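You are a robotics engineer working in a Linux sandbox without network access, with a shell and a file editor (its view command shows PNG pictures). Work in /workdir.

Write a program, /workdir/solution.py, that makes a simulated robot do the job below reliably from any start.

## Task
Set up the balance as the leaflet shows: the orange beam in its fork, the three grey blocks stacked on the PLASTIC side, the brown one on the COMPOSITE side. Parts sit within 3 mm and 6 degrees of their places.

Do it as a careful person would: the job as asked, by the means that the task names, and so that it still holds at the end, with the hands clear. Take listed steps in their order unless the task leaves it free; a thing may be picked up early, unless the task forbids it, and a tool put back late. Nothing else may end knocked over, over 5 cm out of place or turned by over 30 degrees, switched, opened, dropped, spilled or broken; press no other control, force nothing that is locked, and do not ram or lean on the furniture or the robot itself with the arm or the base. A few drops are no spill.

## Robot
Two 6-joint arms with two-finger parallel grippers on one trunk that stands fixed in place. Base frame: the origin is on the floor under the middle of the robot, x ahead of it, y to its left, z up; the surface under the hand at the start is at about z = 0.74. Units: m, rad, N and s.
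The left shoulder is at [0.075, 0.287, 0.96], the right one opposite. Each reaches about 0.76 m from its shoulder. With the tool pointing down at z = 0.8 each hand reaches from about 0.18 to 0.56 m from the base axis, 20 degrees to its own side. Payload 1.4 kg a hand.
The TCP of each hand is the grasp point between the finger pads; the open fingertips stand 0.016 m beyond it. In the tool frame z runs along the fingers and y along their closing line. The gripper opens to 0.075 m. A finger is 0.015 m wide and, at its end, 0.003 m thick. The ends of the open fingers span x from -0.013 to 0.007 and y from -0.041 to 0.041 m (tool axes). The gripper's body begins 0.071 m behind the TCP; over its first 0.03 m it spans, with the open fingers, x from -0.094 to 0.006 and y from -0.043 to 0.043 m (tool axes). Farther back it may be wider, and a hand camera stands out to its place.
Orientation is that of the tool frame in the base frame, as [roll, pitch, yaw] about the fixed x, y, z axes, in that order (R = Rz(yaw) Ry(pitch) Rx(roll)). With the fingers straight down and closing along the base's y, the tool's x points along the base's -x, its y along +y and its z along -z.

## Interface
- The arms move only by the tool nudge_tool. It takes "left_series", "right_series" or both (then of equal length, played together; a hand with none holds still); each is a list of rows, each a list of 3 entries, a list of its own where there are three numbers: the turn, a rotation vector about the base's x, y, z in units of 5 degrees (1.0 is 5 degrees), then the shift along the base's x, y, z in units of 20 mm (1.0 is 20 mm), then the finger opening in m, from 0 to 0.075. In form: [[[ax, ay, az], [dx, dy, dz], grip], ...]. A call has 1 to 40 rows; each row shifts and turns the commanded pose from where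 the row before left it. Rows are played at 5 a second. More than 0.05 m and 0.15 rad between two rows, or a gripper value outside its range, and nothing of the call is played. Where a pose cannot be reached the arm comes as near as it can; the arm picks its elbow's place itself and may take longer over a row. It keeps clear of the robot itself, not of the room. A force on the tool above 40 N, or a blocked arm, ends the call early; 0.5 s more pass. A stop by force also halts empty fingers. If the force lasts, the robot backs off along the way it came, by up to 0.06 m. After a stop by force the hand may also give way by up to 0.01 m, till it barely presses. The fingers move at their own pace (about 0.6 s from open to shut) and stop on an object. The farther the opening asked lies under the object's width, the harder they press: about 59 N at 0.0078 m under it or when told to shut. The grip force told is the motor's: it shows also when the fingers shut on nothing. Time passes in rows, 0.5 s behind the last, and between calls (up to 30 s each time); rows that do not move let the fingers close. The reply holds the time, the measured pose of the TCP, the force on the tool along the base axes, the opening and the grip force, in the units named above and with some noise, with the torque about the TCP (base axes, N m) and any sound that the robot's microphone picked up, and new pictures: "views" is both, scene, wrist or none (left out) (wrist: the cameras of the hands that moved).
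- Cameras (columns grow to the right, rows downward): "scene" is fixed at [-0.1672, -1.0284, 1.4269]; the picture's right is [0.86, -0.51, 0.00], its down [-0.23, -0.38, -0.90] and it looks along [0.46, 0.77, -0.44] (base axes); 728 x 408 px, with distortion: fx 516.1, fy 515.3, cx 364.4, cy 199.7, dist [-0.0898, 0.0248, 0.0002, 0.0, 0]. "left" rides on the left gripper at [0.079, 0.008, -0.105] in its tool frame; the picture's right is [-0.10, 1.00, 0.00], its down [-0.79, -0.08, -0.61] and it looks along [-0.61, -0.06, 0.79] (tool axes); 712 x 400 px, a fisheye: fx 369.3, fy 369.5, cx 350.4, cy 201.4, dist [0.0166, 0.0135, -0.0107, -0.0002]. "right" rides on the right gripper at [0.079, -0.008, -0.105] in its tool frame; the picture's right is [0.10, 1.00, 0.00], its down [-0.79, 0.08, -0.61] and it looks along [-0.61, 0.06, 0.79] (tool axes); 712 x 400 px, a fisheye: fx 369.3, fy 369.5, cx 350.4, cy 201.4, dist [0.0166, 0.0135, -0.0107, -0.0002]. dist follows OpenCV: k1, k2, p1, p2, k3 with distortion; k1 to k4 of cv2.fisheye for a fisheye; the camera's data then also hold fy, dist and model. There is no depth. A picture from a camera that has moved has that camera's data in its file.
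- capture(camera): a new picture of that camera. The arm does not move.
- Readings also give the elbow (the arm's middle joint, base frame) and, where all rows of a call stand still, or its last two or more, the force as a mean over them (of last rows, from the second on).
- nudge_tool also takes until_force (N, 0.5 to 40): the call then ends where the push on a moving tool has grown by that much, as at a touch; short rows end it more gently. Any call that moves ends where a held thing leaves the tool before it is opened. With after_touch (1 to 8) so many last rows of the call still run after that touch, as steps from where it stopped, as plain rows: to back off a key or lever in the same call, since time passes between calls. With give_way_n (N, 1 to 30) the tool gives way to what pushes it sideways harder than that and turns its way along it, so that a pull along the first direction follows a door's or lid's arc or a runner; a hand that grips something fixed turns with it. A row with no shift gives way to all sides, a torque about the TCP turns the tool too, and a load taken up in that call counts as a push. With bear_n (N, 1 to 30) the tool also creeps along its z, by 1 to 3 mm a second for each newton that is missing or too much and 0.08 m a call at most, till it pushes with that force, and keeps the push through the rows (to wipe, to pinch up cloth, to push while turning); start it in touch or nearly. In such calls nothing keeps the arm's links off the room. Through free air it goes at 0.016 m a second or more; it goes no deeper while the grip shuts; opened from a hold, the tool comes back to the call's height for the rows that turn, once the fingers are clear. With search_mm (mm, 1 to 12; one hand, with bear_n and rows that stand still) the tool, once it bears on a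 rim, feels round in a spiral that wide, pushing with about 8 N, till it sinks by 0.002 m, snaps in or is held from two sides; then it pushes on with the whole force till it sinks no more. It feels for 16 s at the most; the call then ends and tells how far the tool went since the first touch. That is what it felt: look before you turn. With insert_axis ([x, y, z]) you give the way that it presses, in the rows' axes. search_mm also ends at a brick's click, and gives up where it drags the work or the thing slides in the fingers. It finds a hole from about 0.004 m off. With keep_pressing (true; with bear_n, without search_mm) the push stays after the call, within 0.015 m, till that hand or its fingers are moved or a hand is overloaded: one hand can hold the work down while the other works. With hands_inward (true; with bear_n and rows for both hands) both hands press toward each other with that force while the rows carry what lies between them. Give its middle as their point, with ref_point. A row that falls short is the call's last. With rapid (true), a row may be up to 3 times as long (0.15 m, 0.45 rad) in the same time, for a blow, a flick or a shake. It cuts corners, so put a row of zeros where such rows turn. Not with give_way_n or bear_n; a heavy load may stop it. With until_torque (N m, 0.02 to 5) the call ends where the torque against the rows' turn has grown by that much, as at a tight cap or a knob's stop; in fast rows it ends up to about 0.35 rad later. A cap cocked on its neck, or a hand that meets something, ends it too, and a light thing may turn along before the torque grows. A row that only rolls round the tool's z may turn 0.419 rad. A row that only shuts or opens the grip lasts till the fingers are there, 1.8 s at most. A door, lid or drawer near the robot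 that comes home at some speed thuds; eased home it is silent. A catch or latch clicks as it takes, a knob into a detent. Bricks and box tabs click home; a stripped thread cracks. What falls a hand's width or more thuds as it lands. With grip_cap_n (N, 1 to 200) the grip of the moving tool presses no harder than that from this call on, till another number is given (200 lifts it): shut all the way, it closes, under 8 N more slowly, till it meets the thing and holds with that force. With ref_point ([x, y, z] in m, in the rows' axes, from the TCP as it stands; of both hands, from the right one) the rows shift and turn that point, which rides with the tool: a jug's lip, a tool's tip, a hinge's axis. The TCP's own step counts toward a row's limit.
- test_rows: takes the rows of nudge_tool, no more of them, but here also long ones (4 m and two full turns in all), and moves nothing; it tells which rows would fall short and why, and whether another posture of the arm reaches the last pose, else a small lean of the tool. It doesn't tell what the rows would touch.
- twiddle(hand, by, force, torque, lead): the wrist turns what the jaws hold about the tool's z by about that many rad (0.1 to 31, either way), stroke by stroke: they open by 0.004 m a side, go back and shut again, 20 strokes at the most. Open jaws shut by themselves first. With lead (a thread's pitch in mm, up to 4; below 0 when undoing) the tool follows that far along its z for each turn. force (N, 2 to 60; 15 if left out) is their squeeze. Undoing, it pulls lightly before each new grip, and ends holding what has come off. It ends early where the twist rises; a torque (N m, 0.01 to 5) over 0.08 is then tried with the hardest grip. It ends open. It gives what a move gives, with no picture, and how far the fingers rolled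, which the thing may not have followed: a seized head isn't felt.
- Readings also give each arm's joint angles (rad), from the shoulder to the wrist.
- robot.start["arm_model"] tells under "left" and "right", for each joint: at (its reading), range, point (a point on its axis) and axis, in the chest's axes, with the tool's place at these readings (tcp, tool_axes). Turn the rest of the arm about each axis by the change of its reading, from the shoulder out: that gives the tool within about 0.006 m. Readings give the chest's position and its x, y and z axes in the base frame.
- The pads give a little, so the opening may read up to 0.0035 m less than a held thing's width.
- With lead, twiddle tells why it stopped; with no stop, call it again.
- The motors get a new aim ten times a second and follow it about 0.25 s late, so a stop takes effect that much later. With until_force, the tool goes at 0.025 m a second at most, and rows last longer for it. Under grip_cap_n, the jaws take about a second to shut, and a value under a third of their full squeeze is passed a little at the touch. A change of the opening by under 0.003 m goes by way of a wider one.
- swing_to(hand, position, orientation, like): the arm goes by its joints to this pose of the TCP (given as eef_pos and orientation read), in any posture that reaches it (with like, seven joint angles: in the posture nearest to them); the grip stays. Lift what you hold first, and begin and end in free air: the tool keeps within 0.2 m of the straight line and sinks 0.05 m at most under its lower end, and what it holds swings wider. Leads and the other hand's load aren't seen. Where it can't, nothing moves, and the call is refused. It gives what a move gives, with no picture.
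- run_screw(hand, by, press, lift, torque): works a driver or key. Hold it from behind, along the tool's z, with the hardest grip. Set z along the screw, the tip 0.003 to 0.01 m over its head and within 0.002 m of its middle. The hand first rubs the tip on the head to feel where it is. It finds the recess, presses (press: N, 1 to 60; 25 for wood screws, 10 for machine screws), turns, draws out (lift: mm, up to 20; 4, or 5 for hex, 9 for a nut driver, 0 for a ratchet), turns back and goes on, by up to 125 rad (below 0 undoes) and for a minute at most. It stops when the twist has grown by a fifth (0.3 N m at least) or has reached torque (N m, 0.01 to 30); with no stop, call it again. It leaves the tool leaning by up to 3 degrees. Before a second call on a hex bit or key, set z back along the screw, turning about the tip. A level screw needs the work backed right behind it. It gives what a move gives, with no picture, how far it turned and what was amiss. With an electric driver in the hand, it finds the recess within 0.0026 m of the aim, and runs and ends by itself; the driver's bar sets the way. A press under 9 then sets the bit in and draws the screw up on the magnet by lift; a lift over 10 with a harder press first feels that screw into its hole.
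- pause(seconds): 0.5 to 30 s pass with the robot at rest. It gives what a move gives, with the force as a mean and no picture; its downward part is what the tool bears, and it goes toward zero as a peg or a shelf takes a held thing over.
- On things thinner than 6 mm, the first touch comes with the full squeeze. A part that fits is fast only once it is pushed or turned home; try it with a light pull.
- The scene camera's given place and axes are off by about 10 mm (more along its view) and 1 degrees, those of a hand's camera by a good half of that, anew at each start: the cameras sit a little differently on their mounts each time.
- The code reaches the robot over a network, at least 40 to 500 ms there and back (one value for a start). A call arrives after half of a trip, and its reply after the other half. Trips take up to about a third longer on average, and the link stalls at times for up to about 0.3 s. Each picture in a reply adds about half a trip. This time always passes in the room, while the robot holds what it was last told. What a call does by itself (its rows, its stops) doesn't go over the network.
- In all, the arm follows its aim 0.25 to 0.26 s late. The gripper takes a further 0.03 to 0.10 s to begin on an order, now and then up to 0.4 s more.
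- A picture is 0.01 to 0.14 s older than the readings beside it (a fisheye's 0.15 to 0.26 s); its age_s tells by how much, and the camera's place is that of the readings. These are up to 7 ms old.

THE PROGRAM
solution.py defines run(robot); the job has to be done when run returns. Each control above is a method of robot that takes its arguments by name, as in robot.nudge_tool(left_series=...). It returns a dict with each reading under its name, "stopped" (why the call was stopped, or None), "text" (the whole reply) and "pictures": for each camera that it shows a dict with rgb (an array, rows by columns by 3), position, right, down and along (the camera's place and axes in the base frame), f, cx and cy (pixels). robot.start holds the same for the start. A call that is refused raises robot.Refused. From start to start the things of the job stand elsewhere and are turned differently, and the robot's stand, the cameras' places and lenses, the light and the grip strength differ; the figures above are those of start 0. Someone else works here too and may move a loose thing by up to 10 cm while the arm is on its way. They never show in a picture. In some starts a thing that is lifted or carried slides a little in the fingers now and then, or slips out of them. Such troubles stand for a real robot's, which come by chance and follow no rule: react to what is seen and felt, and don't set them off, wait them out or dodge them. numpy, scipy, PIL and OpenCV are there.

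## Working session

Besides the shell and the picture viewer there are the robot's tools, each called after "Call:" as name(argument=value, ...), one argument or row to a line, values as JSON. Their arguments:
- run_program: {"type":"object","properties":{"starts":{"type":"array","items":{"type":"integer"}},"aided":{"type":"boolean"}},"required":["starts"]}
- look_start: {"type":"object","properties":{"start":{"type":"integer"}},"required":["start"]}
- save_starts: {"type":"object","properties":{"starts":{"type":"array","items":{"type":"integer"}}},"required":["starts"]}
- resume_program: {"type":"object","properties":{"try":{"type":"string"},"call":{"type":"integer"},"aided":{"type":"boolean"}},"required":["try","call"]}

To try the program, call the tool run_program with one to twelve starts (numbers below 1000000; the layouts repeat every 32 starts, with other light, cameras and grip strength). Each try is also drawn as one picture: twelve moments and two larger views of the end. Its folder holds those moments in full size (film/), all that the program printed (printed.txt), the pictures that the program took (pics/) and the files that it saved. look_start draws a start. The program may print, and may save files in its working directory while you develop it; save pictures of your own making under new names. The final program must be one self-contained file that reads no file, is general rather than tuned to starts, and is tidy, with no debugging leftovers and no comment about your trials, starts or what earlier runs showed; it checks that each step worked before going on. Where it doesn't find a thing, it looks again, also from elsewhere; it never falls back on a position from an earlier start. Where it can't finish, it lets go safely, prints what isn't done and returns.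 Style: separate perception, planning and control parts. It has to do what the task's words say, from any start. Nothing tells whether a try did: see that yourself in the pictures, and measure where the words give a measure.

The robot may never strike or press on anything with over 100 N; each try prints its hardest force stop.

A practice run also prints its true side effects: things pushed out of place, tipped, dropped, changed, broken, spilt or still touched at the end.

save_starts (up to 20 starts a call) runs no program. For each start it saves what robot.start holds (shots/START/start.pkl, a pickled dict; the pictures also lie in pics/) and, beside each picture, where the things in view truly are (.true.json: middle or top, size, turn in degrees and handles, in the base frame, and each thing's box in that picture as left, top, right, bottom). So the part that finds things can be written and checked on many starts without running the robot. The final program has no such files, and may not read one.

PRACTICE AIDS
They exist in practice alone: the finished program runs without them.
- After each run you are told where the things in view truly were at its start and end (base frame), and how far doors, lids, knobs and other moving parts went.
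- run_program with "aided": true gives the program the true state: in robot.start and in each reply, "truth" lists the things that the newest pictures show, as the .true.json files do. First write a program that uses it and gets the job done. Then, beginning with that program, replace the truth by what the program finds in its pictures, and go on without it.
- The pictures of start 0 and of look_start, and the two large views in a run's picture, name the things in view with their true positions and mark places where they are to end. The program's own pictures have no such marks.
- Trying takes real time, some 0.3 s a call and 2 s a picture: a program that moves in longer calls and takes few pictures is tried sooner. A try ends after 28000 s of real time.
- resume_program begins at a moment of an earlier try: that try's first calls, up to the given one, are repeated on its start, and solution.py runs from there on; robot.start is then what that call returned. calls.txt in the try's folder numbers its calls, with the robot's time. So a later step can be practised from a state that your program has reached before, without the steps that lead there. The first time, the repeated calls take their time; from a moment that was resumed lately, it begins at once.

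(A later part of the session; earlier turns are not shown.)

```bash
cd /workdir; ls -la . src dev; wc -l src/*; cat src/a_geometry.py src/b_shapes.py
```

```text
.:
total 56
drwxr-xr-x  8 agent agent  4096 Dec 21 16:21 .
drwxr-xr-x 22 root  root   4096 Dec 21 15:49 ..
drwxr-xr-x  2 agent agent  4096 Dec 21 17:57 dev
drwxr-xr-x  2 agent agent  4096 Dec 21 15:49 pics
drwxr-xr-x 35 agent agent  4096 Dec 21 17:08 runs
drwxr-xr-x 34 agent agent  4096 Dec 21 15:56 shots
-rw-r--r--  1 agent agent 16601 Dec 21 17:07 solution.py
drwxr-xr-x  2 agent agent  4096 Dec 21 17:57 src
drwxr-xr-x  3 agent agent  4096 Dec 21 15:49 start0
-rw-r--r--  1 agent agent  1002 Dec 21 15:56 tab.py

dev:
total 736
drwxr-xr-x 2 agent agent   4096 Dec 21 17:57 .
drwxr-xr-x 8 agent agent   4096 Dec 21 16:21 ..
-rw-r--r-- 1 agent agent   4721 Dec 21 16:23 ba.py
-rw-r--r-- 1 agent agent 573996 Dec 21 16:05 c1.pkl
-rw-r--r-- 1 agent agent   1357 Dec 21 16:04 c1.py
-rw-r--r-- 1 agent agent   1315 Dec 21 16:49 c10.py
-rw-r--r-- 1 agent agent    852 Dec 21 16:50 c11.py
-rw-r--r-- 1 agent agent    744 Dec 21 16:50 c12.py
-rw-r--r-- 1 agent agent    440 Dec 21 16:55 c13.py
-rw-r--r-- 1 agent agent   1084 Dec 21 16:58 c14.py
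-rw-r--r-- 1 agent agent   1840 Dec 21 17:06 c15.py
-rw-r--r-- 1 agent agent   2226 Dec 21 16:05 c2.py
-rw-r--r-- 1 agent agent   1436 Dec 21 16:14 c3.py
-rw-r--r-- 1 agent agent    582 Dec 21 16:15 c4.py
-rw-r--r-- 1 agent agent   1233 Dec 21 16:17 c5.py
-rw-r--r-- 1 agent agent   1249 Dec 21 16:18 c6.py
-rw-r--r-- 1 agent agent    531 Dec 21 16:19 c7.py
-rw-r--r-- 1 agent agent   1067 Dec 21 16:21 c8.py
-rw-r--r-- 1 agent agent   4998 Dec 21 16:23 c9.pkl
-rw-r--r-- 1 agent agent   1249 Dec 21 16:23 c9.py
-rw-r--r-- 1 agent agent   1635 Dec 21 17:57 dbg.py
-rw-r--r-- 1 agent agent   1199 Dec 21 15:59 ex1.py
-rw-r--r-- 1 agent agent    703 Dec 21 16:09 ex2.py
-rw-r--r-- 1 agent agent   1644 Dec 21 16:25 ex3.py
-rw-r--r-- 1 agent agent   1178 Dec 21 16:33 ex4.py
-rw-r--r-- 1 agent agent   1197 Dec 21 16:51 ex5.py
-rw-r--r-- 1 agent agent   1032 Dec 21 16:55 ex6.py
-rw-r--r-- 1 agent agent   2161 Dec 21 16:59 ex7.py
-rw-r--r-- 1 agent agent   3018 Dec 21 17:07 ex8.py
-rw-r--r-- 1 agent agent   1298 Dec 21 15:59 ex_common.py
-rw-r--r-- 1 agent agent    431 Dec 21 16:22 fing.pkl
-rw-r--r-- 1 agent agent   6724 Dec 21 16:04 fit0.py
-rw-r--r-- 1 agent agent   1824 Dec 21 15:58 kin.py
-rw-r--r-- 1 agent agent    877 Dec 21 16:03 mont.py
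-rw-r--r-- 1 agent agent   3108 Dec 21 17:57 p1.py
-rw-r--r-- 1 agent agent    783 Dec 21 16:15 plot.py
-rw-r--r-- 1 agent agent   1242 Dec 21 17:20 s1.py
-rw-r--r-- 1 agent agent   1295 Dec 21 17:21 s2.py
-rw-r--r-- 1 agent agent   1414 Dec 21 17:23 s3.py
-rw-r--r-- 1 agent agent    781 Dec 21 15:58 t1.py
-rw-r--r-- 1 agent agent    713 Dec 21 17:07 t2.py

src:
total 72
drwxr-xr-x 2 agent agent  4096 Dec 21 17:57 .
drwxr-xr-x 8 agent agent  4096 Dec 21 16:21 ..
-rw-r--r-- 1 agent agent  7611 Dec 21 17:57 a_geometry.py
-rw-r--r-- 1 agent agent  3415 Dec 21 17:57 b_shapes.py
-rw-r--r-- 1 agent agent  9136 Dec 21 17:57 c_camera.py
-rw-r--r-- 1 agent agent  5611 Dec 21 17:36 d_search.py
-rw-r--r-- 1 agent agent  7079 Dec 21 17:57 e_arm.py
-rw-r--r-- 1 agent agent  8326 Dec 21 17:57 f_scene.py
-rw-r--r-- 1 agent agent 11905 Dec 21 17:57 g_plan.py
  208 src/a_geometry.py
   63 src/b_shapes.py
  161 src/c_camera.py
  104 src/d_search.py
  125 src/e_arm.py
  161 src/f_scene.py
  197 src/g_plan.py
 1019 total
"""Sets up the balance: the beam in its fork, the brown block on the COMPOSITE tray, three grey ones on the PLASTIC tray."""
import collections
import functools
import itertools

import cv2
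import numpy as np
from scipy.linalg import block_diag
from scipy.spatial import ConvexHull
from scipy.spatial.transform import Rotation

# ======================================================================================================================
# Geometry. Poses are 4 x 4 matrices in metres; shapes are written down in millimetres.
# ======================================================================================================================

MM = 1e-3
DEG = np.pi / 180


def turn(vector):
    return cv2.Rodrigues(np.asarray(vector, float))[0]


def turn_vector(matrix):
    return Rotation.from_matrix(matrix[:3, :3]).as_rotvec()


def pose(position=(0, 0, 0), rotation=None):
    result = np.eye(4)
    result[:3, 3] = position
    if rotation is not None:
        result[:3, :3] = rotation
    return result


def raised(p, height):
    return shifted(p, (0, 0, height))


def flat_pose(x, y, z, yaw):
    return pose((x, y, z), turn((0, 0, yaw)))


def inverse(p):
    return pose(-p[:3, :3].T @ p[:3, 3], p[:3, :3].T)


def apply(p, points):
    """The points (rows) moved by one pose, or by each of many."""
    return points @ np.swapaxes(p[..., :3, :3], -1, -2) + p[..., None, :3, 3]


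def shifted(p, offset):
    return pose(p[:3, 3] + offset, p[:3, :3])


def stepped(p, step):
    """The pose shifted and turned along its own axes."""
    return p @ pose(step[:3], turn(step[3:]))


def twist_between(start, end):
    """The inverse of stepped."""
    change = inverse(start) @ end
    return np.r_[change[:3, 3], turn_vector(change)]


def blend(start, end, share):
    return stepped(start, share * twist_between(start, end))


def yaw_of(p):
    return np.arctan2(p[1, 0], p[0, 0])


def distance(a, b):
    return np.linalg.norm(a[:3, 3] - b[:3, 3])


def unit(vectors):
    return vectors / (np.linalg.norm(vectors, axis=-1, keepdims=True) + 1e-12)


def wrapped(angles):
    return (angles + np.pi) % (2 * np.pi) - np.pi


def tool_pose(position, heading=0.0, lean=0.0):
    """The fingers point down, then lean toward the heading; the camera trails behind them."""
    return pose(position, turn((0, 0, heading)) @ turn((0, -lean, 0)) @ np.diag([-1.0, 1.0, -1.0]))


def twist(shift_mm, turn_deg=0):
    return np.r_[np.broadcast_to(shift_mm, 3) * MM, np.broadcast_to(turn_deg, 3) * DEG]


def spread(shift_mm, turn_deg):
    """The covariance of a pose, from its standard deviations along and about its own axes."""
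    return np.diag(twist(shift_mm, turn_deg) ** 2)


class Solid:
    """A convex solid between two polygons. `look` tells how its edges show in a picture, None if they are not used."""

    def __init__(self, lower, upper, look):
        n = len(lower)
        self.look = look
        self.corners = np.vstack([lower, upper]) * MM
        faces = [[i, (i + 1) % n, (i + 1) % n + n, i + n] for i in range(n)] + [list(range(n)), list(range(n, 2 * n))]
        normals, offsets = [], []
        for face in faces:
            ring = self.corners[face]
            normal = unit(np.cross(ring, np.roll(ring, 1, 0)).sum(0))
            normal *= np.sign(normal @ (ring.mean(0) - self.corners.mean(0)))
            normals.append(normal)
            offsets.append(normal @ ring.mean(0))
        self.normals, self.offsets = np.array(normals), np.array(offsets)
        self.edges = [edge for i in range(n) for j in [(i + 1) % n]
                      for edge in ((i, j, i, n), (i + n, j + n, i, n + 1), (j, j + n, i, j))]

    def gap(self, points):
        """How far the points lie outside (below zero: inside)."""
        return (points @ self.normals.T - self.offsets).max(1)

    def hides(self, eye, points, margin):
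        """Whether the solid, grown by the margin, cuts the lines from the eye to the points."""
        rate = (points - eye) @ self.normals.T
        share = (self.offsets + margin - self.normals @ eye) / np.where(rate == 0, 1e-12, rate)
        return np.where(rate < 0, share, 0).max(1) < np.minimum(np.where(rate < 0, 1, share).min(1), 1)


def prism(polygon, axis, low, high, look=None):
    return Solid(np.insert(np.array(polygon, float), axis, low, 1), np.insert(np.array(polygon, float), axis, high, 1), look)


def rectangle(xs, ys):
    return [(xs[0], ys[0]), (xs[1], ys[0]), (xs[1], ys[1]), (xs[0], ys[1])]


def box(xs, ys, zs, look=None):
    return prism(rectangle(xs, ys), 2, *zs, look)


def circle(x, y, radius):
    return [(x + radius * np.cos(a), y + radius * np.sin(a)) for a in np.arange(10) * np.pi / 5]


class Shape:
    """Solids, with points spaced along the outer edges of their union; the edges are rounded by so many mm."""

    def __init__(self, solids, rounding=0.0, spacing=2.5):
        self.solids, self.rounding = solids, rounding * MM
        rows = []
        for solid in solids:
            for i, j, a, b in solid.edges:
                span = solid.corners[j] - solid.corners[i]
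                count = max(1, int(np.linalg.norm(span) / MM / spacing))
                rows += [(solid.corners[i] + span * (k + 0.5) / count, unit(span), solid.normals[a], solid.normals[b],
                          solid.look or "") for k in range(count)]
        points, along, face_a, face_b, look = (np.array(column) for column in zip(*rows))
        outer = np.all([self.gap(points + 0.1 * MM * way) > 0
                        for way in (face_a + face_b, face_a - face_b, face_b - face_a)], 0)
        self.points, self.along, self.face_a, self.face_b, self.look = (
            column[outer] for column in (points, along, face_a, face_b, look))
        self.corners = np.vstack([solid.corners for solid in solids])
        self.low, self.high = self.corners.min(0), self.corners.max(0)
        self.probes = np.vstack([self.corners, self.points[::3]])

    def on_table(self, x, y, yaw):
        return flat_pose(x, y, TABLE - self.low[2], yaw)

    def gap(self, points):
        return np.min([solid.gap(points) for solid in self.solids], 0)

    def clearance(self, other, poses, enough=0.03):
        """The least gap to another shape over its poses in this shape's frame, counted up to `enough`."""
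        least = enough
        for fixed, moved, frames in ((self, other, poses), (other, self, np.linalg.inv(poses))):
            points = apply(frames, moved.probes).reshape(-1, 3)
            near = ((points > fixed.low - enough) & (points < fixed.high + enough)).all(1)
            least = fixed.gap(points[near]).min(initial=least)
        return least

    def hides(self, eye, points, margin, look=None):
        hidden = np.zeros(len(points), bool)
        for solid in self.solids:
            if look in (None, solid.look):
                hidden |= solid.hides(eye, points, margin)
        return hidden


class Body:
    """A shape at a pose that is given in its parent's frame, or with no parent in the room's."""

    def __init__(self, shape, local, parent=None, name=""):
        self.shape, self.local, self.parent, self.name = shape, local, parent, name
        self.lost = False  # a picture has shown that it is no longer there

    @property
    def pose(self):
        return self.parent.pose @ self.local if self.parent else self.local

    @property
    def lineage(self):
        return [self] + (self.parent.lineage if self.parent else [])

    def attach(self, parent):
        self.local, self.parent = inverse(parent.pose) @ self.pose if parent else self.pose, parent


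# ======================================================================================================================
# The shapes of the parts and of a hand
# ======================================================================================================================

TABLE = 0.74                          # height of the table top
BLOCK_SIZE = np.array([90, 45, 20])
TRAY_ARM = 125                        # from the beam's pin to the middle of a tray
TRAY_FLOOR, TRAY_RIM = -69.0, -62.3   # heights from the pin's axis
SEAT_HEIGHT = 98.2                    # of the seated pin's axis over the table
FULL_TILT = 4.4                       # degrees, of the beam when a tray rests on its bumper
FULL_OPENING = 75 * MM


def block_shape():
    return Shape([box(*np.outer(BLOCK_SIZE, (-0.5, 0.5)), "block")], rounding=1.3)


def beam_shape():
    """x runs along the beam and y along its pin; the origin is the middle of the pin."""
    solids = [box((-86.4, 86.4), (-4.7, 4.7), (-11, 10.1), "orange"), prism(circle(0, 0, 4), 1, -21, 21)]
    for end in (1, -1):
        solids += [box((end * 75, end * 86.4), (-4.6, 4.6), (-69.2, -11), "orange"),
                   box((end * 74.7, end * 98.6), (-12, 12), (-72, -69.2), "orange"),
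                   box((end * 98.6, end * 151.5), (-48.9, 48.9), (-72, TRAY_RIM), "orange")]
    return Shape(solids)


def stand_shape():
    """x runs from PLASTIC to COMPOSITE and the labels lie at -y; the origin is on the table under the fork."""
    solids = [box((-160, 160), (-54.5, 54.5), (3.4, 10.6), "dark")]
    for side in (1, -1):
        solids += [prism([(-26.1, 10.6), (26.1, 10.6), (14, 94.2), (-14, 94.2)], 1, side * 8.1, side * 16, "steel"),
                   prism(circle(side * 125.6, 0, 8.2), 2, 10.6, 16.5, "dark"),
                   box((side * 32.6, side * 96.1), (-51.1, -34.5), (10.6, 10.9), "label")]
        solids += [prism([(way * x, z) for x, z in ((4.75, 94.2), (14, 94.2), (13.8, 112), (9.7, 112), (4.75, 102.7))],
                         1, side * 8.1, side * 16, "steel") for way in (1, -1)]
    return Shape(solids)


def leaflet_shape():
    """A card that leans back toward +y; the origin is the middle of its lower edge."""
    return Shape([prism([(0, 0), (153, 264.5), (154, 264), (1, 0)], 0, -210, 210, "page")], spacing=8)


@functools.lru_cache(16)
def hand_shape(opening_mm):
    """The gripper in its tool frame, with the fingers so far apart."""
    sections = [(16, -3.5, 5.5, 0, 3), (-9.75, -28.6, 4.9, 0.7, 7.9), (-35, -55.1, 5.1, 3.3, 18.2), (-52, -65, 5.6, 0, 24.6)]
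    solids = [box((-85, 6), (-43, 43), (-90, -69))]
    for side in (1, -1):
        rings = [[(x, side * (opening_mm / 2 + y), z) for x, y in rectangle((front, back), (inner, outer))]
                 for z, front, back, inner, outer in sections]
        solids += [Solid(lower, upper, "dark") for lower, upper in zip(rings, rings[1:])]
        solids.append(box((-94, 7), (side * opening_mm / 2, side * (opening_mm / 2 + 25)), (-69, -52)))
    return Shape(solids)


FINGERTIP = np.array([5.5, 0, 16]) * MM  # the corner that is lowest when the tool leans
WRIST = Shape([box((-86, -2), (-42, 42), (-280, -90)), box((-2, 72), (-20, 20), (-135, -100)),
               box((72, 118), (-30, 30), (-140, -90))], spacing=5)  # with the camera and its bracket
BLOCK, BEAM, STAND, LEAFLET = block_shape(), beam_shape(), stand_shape(), leaflet_shape()
```

```bash
cd /workdir; cat src/c_camera.py src/d_search.py
```

```text
# ======================================================================================================================
# Perception: fitting the known shapes to the edges in a hand camera's picture
# ======================================================================================================================

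NEUTRAL = 160  # the level to which the table's colour is brought in all three channels


class View:
    """A fisheye picture with its lens model, taken by a camera that is a Body fixed to a hand."""

    def __init__(self, picture, camera):
        self.camera = camera
        self.focal = np.array([picture["f"], picture["fy"]])
        self.centre = np.array([picture["cx"], picture["cy"]])
        self.lens = np.array(picture["dist"])
        self.rgb = cv2.GaussianBlur(picture["rgb"].astype(np.float32), (0, 0), 0.7)
        self.size = np.array(self.rgb.shape[1::-1])
        sample = self.rgb[::4, ::4].reshape(-1, 3) + 1
        bright = sample[sample[:, 1] >= 0.6 * np.percentile(sample[:, 1], 90)]
        blueness = bright[:, 2] / bright[:, 0]
        self.rgb *= NEUTRAL / np.median(bright[blueness >= np.percentile(blueness, 60)], 0)
        spots = np.random.default_rng(0).uniform(0, self.size, (500, 2))
        self.faintest = max(0.7, 3.5 * np.percentile(self.slopes(spots, np.tile((1.0, 0.0), (500, 1)), 2)[2], 35))

    def project(self, points):
        """The pixels of points in the camera's frame."""
        radius = np.hypot(points[..., 0], points[..., 1]) + 1e-12
        angle = np.arctan2(radius, points[..., 2])
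        square = np.minimum(angle ** 2, 2.0)
        bent = angle * (1 + square * np.polyval(self.lens[::-1], square))
        return points[..., :2] * (bent / radius)[..., None] * self.focal + self.centre

    def frame_of(self, body):
        return inverse(self.camera.pose) @ body.pose

    def contains(self, pixels, border=4):
        return ((pixels > border) & (pixels < self.size - 1 - border)).all(-1)

    def colours(self, pixels):
        pixels = pixels.astype(np.float32)
        return cv2.remap(self.rgb, pixels[..., 0], pixels[..., 1], cv2.INTER_LINEAR, borderMode=cv2.BORDER_REPLICATE)

    def slopes(self, pixels, normals, reach):
        """How the colours change along each normal: the offsets (px), the change of each channel, and its size."""
        offsets = np.arange(-reach - 1, reach + 1.01, 0.5)
        line = pixels[:, None] + offsets[None, :, None] * normals[:, None]
        profile = np.mean([self.colours(line + k * normals[:, None, ::-1] * (-1, 1)) for k in (-3, -1.5, 0, 1.5, 3)], 0)
        slope = (profile[:, 3:] - profile[:, :-3]) / 1.5
        return (offsets[3:] + offsets[:-3]) / 2, slope, np.hypot(slope.mean(2), 1.5 * (slope[..., 0] - slope[..., 2]))

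    def unhidden(self, body, points, bodies):
        """Which of these points on the body lie in the picture with nothing before them."""
        shown = self.contains(self.project(apply(self.frame_of(body), points)))
        for other in bodies:
            if other is not body and shown.any():
                margin = 1.0 * MM if self.camera.parent in other.lineage else -0.2 * MM
                shown[shown] = ~other.shape.hides(inverse(self.frame_of(other))[:3, 3],
                                                  apply(inverse(other.pose) @ body.pose, points[shown]), margin)
        return shown


# The mix of red, green and blue that rises from the inside of an outline to its outside.
EDGE_MIX = {"orange": (-0.3, 0.5, 0.5), "dark": (0.4, 0.4, 0.2), "label": (-0.3, -0.4, -0.3), "page": (0, -0.3, -0.7)}


def visible_edges(view, body, bodies):
    """The body's edge points that the picture should show, with their looks, pixels and outward directions."""
    shape, at = body.shape, view.frame_of(body)
    eye = inverse(at)[:3, 3]
    sight = unit(eye - shape.points)
    facing = np.array([(sight * shape.face_a).sum(1), (sight * shape.face_b).sum(1)])
    outline = facing.min(0) < 0
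    crease = (facing.min(0) > 0.12) & (shape.look == "block")
    index = np.flatnonzero((shape.look != "") & (facing.max(0) > 0) & (outline | crease)
                           & (np.abs((sight * shape.along).sum(1)) < 0.97))
    index = index[view.unhidden(body, shape.points[index], bodies)]
    index = index[~shape.hides(eye, shape.points[index], -0.2 * MM)]
    points = shape.points[index]
    outward = unit(np.cross(shape.along[index], sight[index]))
    diagonal = (shape.face_a + shape.face_b)[index]
    outward *= np.sign((outward * diagonal).sum(1))[:, None]
    against_itself = shape.hides(eye, eye + 3 * (points + 1.0 * MM * outward - eye), 0, look="orange")
    points = points + shape.rounding * (np.where(outline[index, None], outward, unit(diagonal)) - diagonal)
    index, points, outward = index[~against_itself], points[~against_itself], outward[~against_itself]
    pixels = view.project(apply(at, points))
    tangent = unit(view.project(apply(at, points + 0.1 * MM * shape.along[index])) - pixels)
    normal = tangent[:, ::-1] * (-1, 1)
    normal *= np.sign((normal * (view.project(apply(at, points + 0.1 * MM * outward)) - pixels)).sum(1))[:, None]
    return points, shape.look[index], pixels, normal


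def find_edges(view, looks, pixels, normals, reach):
    """Searches along each normal for the picture's edge: how far off it lies, and how much it counts."""
    offsets, slope, rise = view.slopes(pixels, normals, reach)
    for look, mix in EDGE_MIX.items():
        rise[looks == look] = slope[looks == look] @ np.float32(mix)
    middle = rise[:, 1:-1]
    peak = (middle > rise[:, :-2]) & (middle >= rise[:, 2:]) & (middle > view.faintest)
    merit = np.where(peak, np.sqrt(np.clip(middle, 0, 25)) * np.exp(-0.5 * (offsets[1:-1] / (0.6 * reach)) ** 2), 0)
    best, rows = merit.argmax(1) + 1, np.arange(len(pixels))
    before, top, after = rise[rows, best - 1], rise[rows, best], rise[rows, best + 1]
    found = offsets[best] + 0.25 * np.clip((before - after) / np.minimum(before - 2 * top + after, -1e-6), -1, 1)
    return found, np.where(merit.max(1) > 0, np.clip(top / 8, 0, 1), 0)


class Fit:
    """Moves the bodies that have a prior (a local pose and its covariance) till the targets' edges lie on the picture's.

    seen: how many edge points of each target are in view; match: the share of them that lie on an edge of the picture.
    """

    def __init__(self, view, targets, bodies, priors, reaches):
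        self.view, self.priors = view, priors
        self.slots = {body: slice(6 * k, 6 * k + 6) for k, body in enumerate(priors)}
        self.stiffness = block_diag(*[np.linalg.inv(covariance) for _, covariance in priors.values()])
        self.seen, self.match = dict.fromkeys(targets, 0), dict.fromkeys(targets, 0.0)
        for reach in reaches:
            pairs = []
            for body in targets:
                points, looks, pixels, normals = visible_edges(view, body, bodies)
                self.seen[body], self.match[body] = len(points), 0.0
                if len(points):
                    found, weights = find_edges(view, looks, pixels, normals, reach)
                    pairs.append((body, points, pixels + found[:, None] * normals, normals, weights))
            for _ in range(3):
                hessian = self._step(pairs, 0.25 * reach)
        self.covariance = {body: np.linalg.inv(hessian)[slot, slot] for body, slot in self.slots.items()}
        self.poses = {body: body.local for body in priors}
        self.merit = sum(self.seen[body] * (self.match[body] - 0.4) for body in targets)

    def _step(self, pairs, scale):
        view, hessian = self.view, self.stiffness.copy()
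        gradient = hessian @ np.concatenate([twist_between(mean, body.local) for body, (mean, _) in self.priors.items()])
        for body, points, goals, normals, weights in pairs:
            placed = apply(view.frame_of(body), points)
            pixels = view.project(placed)
            miss = ((pixels - goals) * normals).sum(1)
            pull = np.stack([((view.project(placed + 1e-5 * axis) - pixels) * normals).sum(1) / 1e-5
                             for axis in np.eye(3)], 1)
            jacobian = np.zeros((len(points), len(hessian)))
            for node, slot in self.slots.items():
                sign = (node in body.lineage) - (node in view.camera.lineage)
                if sign:
                    frame = view.frame_of(node)
                    own = pull @ frame[:3, :3]
                    jacobian[:, slot] = sign * np.c_[own, np.cross(apply(inverse(frame), placed), own)]
            trust = weights / (1 + (miss / scale) ** 2) / max(1.0, scale) ** 2
            hessian += jacobian.T @ (jacobian * trust[:, None])
            gradient += jacobian.T @ (trust * miss)
            self.match[body] = np.mean((weights > 0) & (np.abs(miss) < 0.8 + 0.3 * MM * np.linalg.norm(pull, axis=1)))
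        change = -np.linalg.solve(hessian, gradient)
        for body, slot in self.slots.items():
            body.local = stepped(body.local, change[slot])
        return hessian


def set_poses(poses):
    for body, local in poses.items():
        body.local = local


# ======================================================================================================================
# Perception: searching a picture for things that lie on the table
# ======================================================================================================================

def patch(xs, ys):
    """Points (m) that fill a rectangle or a line given in mm."""
    xs, ys = (np.linspace(a, b, int(abs(b - a)) + 1) for a, b in (xs, ys))
    return np.stack(np.meshgrid(xs, ys), -1).reshape(-1, 2) * MM


def mirrored(*patches):
    return np.vstack([points * (x, y) for points in patches for x in (1, -1) for y in (1, -1)])


# What each thing shows when seen from above: (cue, height over the table in mm, points, weight).
MARKS = {
    BLOCK: [("edge along x", 20, mirrored(patch((0, 40), (22.5, 22.5))), 0.5),
            ("edge along y", 20, mirrored(patch((45, 45), (0, 18))), 0.5),
            ("edge", 20, mirrored(patch((0, 36), (0, 14))), -0.7)],
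    BEAM: [("orange", 8, mirrored(patch((102, 148), (0, 45))), 0.7),
           ("orange", 76, mirrored(patch((0, 80), (0, 4))), 0.3),
           ("orange", 8, mirrored(patch((160, 170), (0, 60)), patch((100, 160), (58, 68))), -0.4)],
    STAND: [("navy", 10, mirrored(patch((0, 155), (0, 50))), 1.0),
            ("navy", 10, mirrored(patch((0, 190), (65, 85)), patch((170, 190), (0, 65))), -0.7)],
    LEAFLET: [("edge along x", 0, patch((-205, 205), (0, 0)), 0.4)]
    + [("edge along y", height, np.vstack([patch((x, x), (0.58 * height - 5, 0.58 * height + 5)) for x in (-210, 210)]), 0.15)
       for height in (15, 45, 75, 105)],
}


class TopView:
    """The picture as it would lie on level planes over the table, without what the known bodies hide."""

    CELL = 2.5 * MM
    XS, YS = np.arange(0.15, 0.98, CELL), np.arange(-0.8, 0.85, CELL)

    def __init__(self, view, bodies):
        self.view = view
        self.free = np.ones(view.rgb.shape[:2], np.float32)
        for body in bodies:
            for solid in body.shape.solids:
                dense = np.vstack([np.linspace(solid.corners[i], solid.corners[j], 6) for i, j, _, _ in solid.edges])
                placed = apply(view.frame_of(body), dense)
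                if (placed[:, 2] > 0).any():
                    hull = cv2.convexHull(view.project(placed[placed[:, 2] > 0]).astype(np.int32))
                    cv2.fillConvexPoly(self.free, hull, 0)
        self.free = cv2.erode(self.free, np.ones((7, 7)))
        self.layer = functools.cache(self._layer)

    def _layer(self, height):
        grid = np.stack(np.meshgrid(self.XS, self.YS, [TABLE + height * MM], indexing="ij"), -1)[:, :, 0]
        pixels = self.view.project(apply(inverse(self.view.camera.pose), grid)).astype(np.float32)
        valid = cv2.erode(cv2.remap(self.free, pixels, None, cv2.INTER_NEAREST), np.ones((3, 3)))
        rgb = self.view.colours(pixels) + 5
        shade = np.log(rgb.mean(2))
        return rgb, valid, [cv2.Sobel(shade, -1, 1 - axis, axis, scale=1 / 8) for axis in (1, 0)]

    def cue(self, name, height, yaw):
        rgb, valid, (slope_x, slope_y) = self.layer(height)
        red, green, blue = np.moveaxis(rgb, 2, 0)
        if name == "orange":
            return valid * np.clip(((red - green) / (red + green) - 0.2) / 0.1, -0.3, 1)
        if name == "navy":
            return valid * np.clip(np.minimum(blue / red - 1.1, 0.6 - green / NEUTRAL) / 0.12, -0.3, 1)
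        if name == "edge":
            return valid * np.clip(np.hypot(slope_x, slope_y) / 0.03 - 0.3, 0, 1)
        across = yaw + (np.pi / 2 if name == "edge along x" else 0)
        slope = np.abs(slope_x * np.float32(np.cos(across)) + slope_y * np.float32(np.sin(across)))
        return valid * cv2.dilate(np.clip((slope - 0.5 * np.hypot(slope_x, slope_y)) / 0.012, 0, 1), np.ones((2, 2)))

    def candidates(self, shape, yaws, count, least=0.35):
        """The poses on the table at which the shape's marks fit best."""
        scores = []
        for yaw in yaws:
            score = 0
            for name, height, points, weight in MARKS[shape]:
                cells = np.round(points @ turn((0, 0, yaw))[:2, :2].T / self.CELL).astype(int)
                half = np.abs(cells).max()
                kernel = np.zeros((2 * half + 1, 2 * half + 1), np.float32)
                np.add.at(kernel, tuple((cells + half).T), weight / len(points))
                score = score + cv2.filter2D(self.cue(name, height, yaw), -1, kernel, borderType=cv2.BORDER_CONSTANT)
            scores.append(score)
        best, found = np.max(scores, 0), []
        while len(found) < count and best.max() > least:
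            i, j = np.unravel_index(best.argmax(), best.shape)
            found.append(shape.on_table(self.XS[i], self.YS[j], yaws[np.argmax([score[i, j] for score in scores])]))
            cv2.circle(best, (int(j), int(i)), 6, -1, -1)
        return found


def block_colour(view, block, bodies):
    """"grey" or "brown" by the block's upper face, None where that is not plainly one of them."""
    points = np.insert(mirrored(patch((0, 36), (0, 15)))[::23], 2, block.shape.high[2], 1)
    points = points[view.unhidden(block, points, bodies)]
    if len(points) < 20:
        return None
    colours = view.colours(view.project(apply(view.frame_of(block), points))[None])[0]
    red, green, blue = np.median(colours, 0)
    if np.percentile(np.abs(colours[:, 1] - green), 90) > 0.12 * green or green < 0.25 * NEUTRAL:
        return None
    warmth = (red - blue) / (red + blue)
    return "grey" if abs(warmth) < 0.1 else "brown" if 0.17 < warmth < 0.45 else None
```

```bash
cd /workdir; cat src/e_arm.py src/f_scene.py
```

```text
# ======================================================================================================================
# Kinematics: where the joints put the tool, and where it truly is
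# ======================================================================================================================

JOINTS = [0, 1, 3, 4, 5, 6]  # the entries of a reading that belong to real joints


class Arm:
    """The kinematics of one arm. Its methods take many postures or poses at once."""

    def __init__(self, start, side):
        model = start["arm_model"][side]
        chest = pose(start["chest position"], np.array(start["chest axes"]).T)
        self.rest, self.range = np.array(model["at"])[JOINTS], np.array(model["range"])[JOINTS]
        self.points = apply(chest, np.array(model["point"])[JOINTS])
        self.axes = unit(np.array(model["axis"])[JOINTS] @ chest[:3, :3].T)
        self.tool = chest @ pose(model["tcp"], Rotation.from_matrix(np.array(model["tool_axes"]).T).as_matrix())
        wrist = self.points[5] + self.axes[5] * (self.axes[5] @ (self.points[4] - self.points[5]))
        self.wrist = apply(inverse(self.tool), wrist)[0]
        links = np.diff([*self.points[:4], wrist], axis=0)
        self.links = np.linalg.norm(np.cross(links, self.axes[1]), axis=1)
        self.links[0] = np.hypot(*links[0, :2])
        self.rest_angles = self._angles(self.tool[None])[0]
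        nudged = self._angles(self.chain(self.rest + 0.01 * np.eye(6))[0])
        self.angles_per_joint = np.round(wrapped(nudged - self.rest_angles) / 0.01)

    def chain(self, joints):
        """The tool's poses, and the points and axes of the joints."""
        frames = np.tile(np.eye(4), (len(joints), 1, 1))
        points, axes = [], []
        for point, axis, angle in zip(self.points, self.axes, (joints - self.rest).T):
            points.append(frames[:, :3, :3] @ point + frames[:, :3, 3])
            axes.append(frames[:, :3, :3] @ axis)
            step = np.tile(np.eye(4), (len(joints), 1, 1))
            step[:, :3, :3] = Rotation.from_rotvec(np.outer(angle, axis)).as_matrix()
            step[:, :3, 3] = point - step[:, :3, :3] @ point
            frames = frames @ step
        return frames @ self.tool, np.stack(points, 1), np.stack(axes, 1)

    def _angles(self, tools):
        """The arm's heading, the angles of its three links in their plane, and the tool's swing and roll."""
        wrist = tools[:, :3, :3] @ self.wrist + tools[:, :3, 3] - (*self.points[0, :2], self.points[1, 2])
        outward = unit(wrist * (1, 1, 0))
        across = np.cross((0, 0, 1), outward)
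        fingers = tools[:, :3, 2]
        last = np.angle((fingers * outward).sum(1) + 1j * fingers[:, 2])
        shoulder, upper, fore, short = self.links
        span = (wrist * outward).sum(1) - shoulder + 1j * wrist[:, 2] - short * np.exp(1j * last)
        cosine = (upper ** 2 + np.abs(span) ** 2 - fore ** 2) / (2 * upper * np.abs(span))
        first = np.angle(span) + np.arccos(np.clip(cosine, -1, 1))
        second = np.angle(span - upper * np.exp(1j * first))
        swing = np.arcsin(np.clip((fingers * across).sum(1), -1, 1))
        roll = np.arctan2((tools[:, :3, 0] * across).sum(1), (tools[:, :3, 1] * across).sum(1))
        return np.c_[np.arctan2(outward[:, 1], outward[:, 0]), first, second - first, last - second, swing, roll]

    def solve(self, tools):
        """The joints for the poses; where one is too far away, the arm is stretched toward it."""
        return self.rest + wrapped(self._angles(np.asarray(tools)) - self.rest_angles) @ np.linalg.inv(self.angles_per_joint)

    def room(self, joints):
        """How far (rad) each posture is from a joint's limit or a straight elbow; below zero it is out of reach."""
        bend = -(self.rest_angles + (joints - self.rest) @ self.angles_per_joint)[:, 2]
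        return np.c_[joints - self.range[:, 0], self.range[:, 1] - joints, bend - 0.35].min(1)

    def load(self, joints):
        """The torque (N m) that the arm's own weight puts on each joint."""
        tools, points, axes = self.chain(joints)
        weights = ((1, points[:, 1:3].mean(1), 13), (2, points[:, 2:4].mean(1), 10), (3, points[:, 4], 4),
                   (5, apply(tools, np.array([-0.04, 0, -0.1]))[:, 0], 7))
        return sum((np.cross(centres[:, None] - points, (0, 0, -newtons)) * axes).sum(2) * (np.arange(6) <= last_joint)
                   for last_joint, centres, newtons in weights)


class Calibration:
    """What the pictures have taught about the difference between an arm's reading and its tool's true pose."""

    # The likely sizes of the errors: joint offsets, the joints' give under load, the tool's mounting, the arm's place.
    SIZES = np.r_[np.array([3, 2, 2, 2, 2, 2]) * DEG, 0, 0.003, 0.003, 0.01, 0.01, 0.01, twist(3, 1.5), 0.02, 0.02]
    UNEXPLAINED = spread(1.5, 0.35)

    def __init__(self, arm):
        self.arm = arm
        self.errors, self.covariance = np.zeros(len(self.SIZES)), np.diag(self.SIZES ** 2)
        self.remainder = np.zeros(6)  # what the errors left unexplained in the last picture
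        self.begun = False

    def _strayed(self, reading, errors):
        joints = self.arm.solve([reading])
        tools = self.arm.chain(joints + errors[:, :6] + errors[:, 6:12] * self.arm.load(joints))[0]
        return [shifted(stepped(tool, error[12:18]), (*error[18:], 0)) for tool, error in zip(tools, errors)]

    def tool(self, reading):
        return stepped(self._strayed(reading, self.errors[None])[0], self.remainder)

    def joints(self, tools):
        """The joint readings at which the tool truly has these poses."""
        mounting = stepped(stepped(np.eye(4), self.errors[12:18]), self.remainder)
        joints = self.arm.solve(pose((*-self.errors[18:], 0)) @ np.asarray(tools) @ inverse(mounting))
        return joints - self.errors[:6] - self.errors[6:12] * self.arm.load(joints)

    def readings(self, tools):
        return self.arm.chain(self.joints(tools))[0]

    def room(self, tools):
        return self.arm.room(self.joints(tools))

    def _linearised(self, reading):
        tool, *nudged = self._strayed(reading, self.errors + 1e-5 * np.eye(len(self.errors) + 1, len(self.errors), -1))
        slopes = np.array([twist_between(tool, other) for other in nudged]).T / 1e-5
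        return tool, slopes, slopes @ self.covariance @ slopes.T + self.UNEXPLAINED

    def prior(self, reading):
        tool, _, covariance = self._linearised(reading)
        return tool, covariance

    def learn(self, reading, seen, seen_covariance):
        """Takes in the tool's pose as a fit that began with the prior has found it."""
        tool, slopes, covariance = self._linearised(reading)
        gain = self.covariance @ slopes.T @ np.linalg.inv(covariance)
        self.errors = self.errors + gain @ twist_between(tool, seen)
        self.covariance = self.covariance - gain @ (covariance - seen_covariance) @ gain.T
        self.remainder = twist_between(self._strayed(reading, self.errors[None])[0], seen)
        self.begun = True


# ======================================================================================================================
# Perception: the state of the job, kept up to date from picture to picture
# ======================================================================================================================

SHAPES = {"stand": STAND, "leaflet": LEAFLET, "beam": BEAM, "brown": BLOCK, "grey": BLOCK}
WANTED = {"stand": 1, "leaflet": 1, "beam": 1, "brown": 1, "grey": 3}
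WIDE, NARROW = (16, 10, 6, 4, 3, 2), (3, 2, 2)  # how far (px) edges are sought in the rounds of a fit
SURE, FAIR = 0.78, 0.58                         # shares of matched edge points


def seat(tilt=0.0):
    """The beam's place in the stand's frame; a tilt (degrees) above zero lowers the COMPOSITE tray."""
    return stepped(np.eye(4), twist((0, 0, SEAT_HEIGHT), (0, tilt, 0)))


def tray_place(end, level=0):
    """A block's place in the beam's frame, on the tray at this end (1 or -1) with so many blocks under it."""
    return flat_pose(end * TRAY_ARM * MM, 0, (TRAY_FLOOR + BLOCK_SIZE[2] * (level + 0.5)) * MM, np.pi / 2)


def prior_of(thing):
    """Where the thing should be, given what bears it, and how far off it may well be."""
    if thing.parent is None:
        return thing.shape.on_table(*thing.local[:2, 3], yaw_of(thing.local)), spread((8, 8, 0.1), (0.05, 0.05, 6))
    if thing.parent.shape is STAND:
        return seat(), spread((0.7, 2.5, 0.5), (0.5, 4, 1.9))
    if thing.parent.shape is BEAM:
        return thing.local, spread(3, 3)
    return thing.local, spread(5, 6)


def share_shown(view, thing, bodies):
    """The share of the thing that the picture should show, 0 if it is too far away to tell much."""
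    if distance(view.camera.pose, thing.pose) > (0.6 if thing.shape is BLOCK else 0.85):
        return 0.0
    return view.unhidden(thing, thing.shape.points[::5], bodies).mean()


def best_fit(view, target, bodies, priors, starts):
    """Fits the target from each of these local poses, which stands in for its prior's mean, and keeps the best."""
    before, fits = {body: body.local for body in priors}, []
    for start in starts:
        set_poses({**before, target: start})
        fits.append(Fit(view, [target], bodies, {**priors, target: (start, priors[target][1])}, WIDE))
    best = max(fits, key=lambda fit: fit.merit)
    set_poses(best.poses)
    return best


class Scene:
    """The things found so far. Each one's parent is what bears it: the stand, the beam, a hand, or None for the table."""

    def __init__(self):
        self.things = []
        self.footprint = np.zeros((0, 2))  # corners of all that was found on the table, which mark safe ground

    @property
    def present(self):
        return [thing for thing in self.things if not thing.lost]

    def named(self, name):
        return [thing for thing in self.present if thing.name == name]

    def one(self, name):
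        return next(iter(self.named(name)), None)

    def borne_by(self, parent):
        return [thing for thing in self.present if thing.parent is parent]

    def missing(self):
        return [name for name, count in WANTED.items() if len(self.named(name)) < count]

    def observe(self, hand):
        """Takes a picture with this hand's camera; returns the things that it confirms."""
        view = hand.picture()
        if not hand.calibration.begun and not self._find_stand(view, hand):
            return []
        seen = self._track(view, hand)
        stand = self.one("stand")
        if stand not in seen and share_shown(view, stand, self.present + [hand.tool]) > 0.6 and self._find_stand(view, hand):
            seen = self._track(view, hand)
        return seen + self._discover(view, hand)

    def _add(self, thing):
        """Takes in a thing that was found on the table, in place of a lost one of its kind."""
        lost = [other for other in self.things if other.lost and other.name == thing.name]
        if lost:
            self.things.remove(min(lost, key=lambda other: distance(other.pose, thing.pose)))
        self.things.append(thing)
        self.footprint = np.vstack([self.footprint, apply(thing.pose, thing.shape.corners)[:, :2]])

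    def _find_stand(self, view, hand):
        """Searches for the stand, by which the hands' true poses are told."""
        for place in TopView(view, [hand.tool]).candidates(STAND, np.arange(0, 180, 10) * DEG, 1, 0.15):
            found, known, unfitted = Body(STAND, place, name="stand"), self.one("stand"), hand.tool.local
            priors = {hand.tool: hand.calibration.prior(hand.reading), found: (place, spread((30, 30, 0.1), (0.05, 0.05, 10)))}
            starts = [stepped(place, twist((x, 0, 0), (0, 0, yaw))) for x in (0, -25, 25) for yaw in (0, 180)]
            fit = best_fit(view, found, [found, hand.tool], priors, starts)
            if fit.match[found] < 0.85 or fit.seen[found] < 350:
                hand.tool.local = unfitted
                return False
            if known is None:
                self._add(found)
            elif hand.calibration.begun and distance(known.pose, found.pose) > 0.02:
                known.local = found.local
            else:
                hand.tool.local = known.pose @ inverse(found.pose) @ hand.tool.local
            return True
        return False

    def _track(self, view, hand):
        """Refits the things in view and the hand's pose, and marks the loose things that are plainly gone."""
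        bodies = self.present + [hand.tool]
        before = {body: body.local for body in bodies}
        priors = {thing: prior_of(thing) for thing in self.present if thing.shape not in (STAND, LEAFLET)}
        priors[hand.tool] = hand.calibration.prior(hand.reading)
        targets = [thing for thing in self.present if thing.shape is not LEAFLET and share_shown(view, thing, bodies) > 0.15]

        def fit_together(reaches):
            free = {body: prior for body, prior in priors.items() if body in targets or body is hand.tool}
            return Fit(view, targets, bodies, free, reaches)

        matches = fit_together(WIDE).match
        for thing in sorted(targets, key=lambda thing: len(thing.lineage)):
            if matches[thing] < SURE and thing in priors:
                mean, covariance = priors[thing]
                steps = [way * row for row in np.sqrt(covariance) if row.max() > 2 * MM for way in (1, -1)]
                starts = [thing.local] + [stepped(mean, step) for step in steps]
                matches[thing] = best_fit(view, thing, bodies, {thing: priors[thing]}, starts).match[thing]
            if matches[thing] < FAIR:
                thing.local = before[thing]
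                targets.remove(thing)
                thing.lost = thing in priors and thing.parent is None and share_shown(view, thing, bodies) > 0.6
        if all(hand.tool in thing.lineage for thing in targets):
            hand.tool.local = before[hand.tool]
            return targets
        covariance = fit_together(NARROW).covariance[hand.tool]
        hand.calibration.learn(hand.reading, hand.tool.local, covariance)
        return targets

    def _discover(self, view, hand):
        """Searches the table for the things that are missing."""
        found = []
        for shape, yaws, count in ((LEAFLET, np.arange(-110, -69, 4), 6), (BEAM, np.arange(0, 180, 6), 2),
                                   (BLOCK, np.arange(0, 180, 6), 10)):
            names = [name for name in self.missing() if SHAPES[name] is shape]
            if not names:
                continue
            for place in TopView(view, self.present + [hand.tool]).candidates(shape, yaws * DEG, count):
                thing = Body(shape, place)
                bodies = self.present + [hand.tool, thing]
                fit = Fit(view, [thing], bodies, {thing: prior_of(thing)}, WIDE[1:])
                thing.name = block_colour(view, thing, bodies) if shape is BLOCK else names[0]
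                if (fit.match[thing] > SURE and share_shown(view, thing, bodies) > 0.55 and thing.name in self.missing()
                        and all(other.shape.clearance(shape, inverse(other.pose) @ thing.pose) > -3 * MM
                                for other in self.present)):
                    self._add(thing)
                    found.append(thing)
        return found
```

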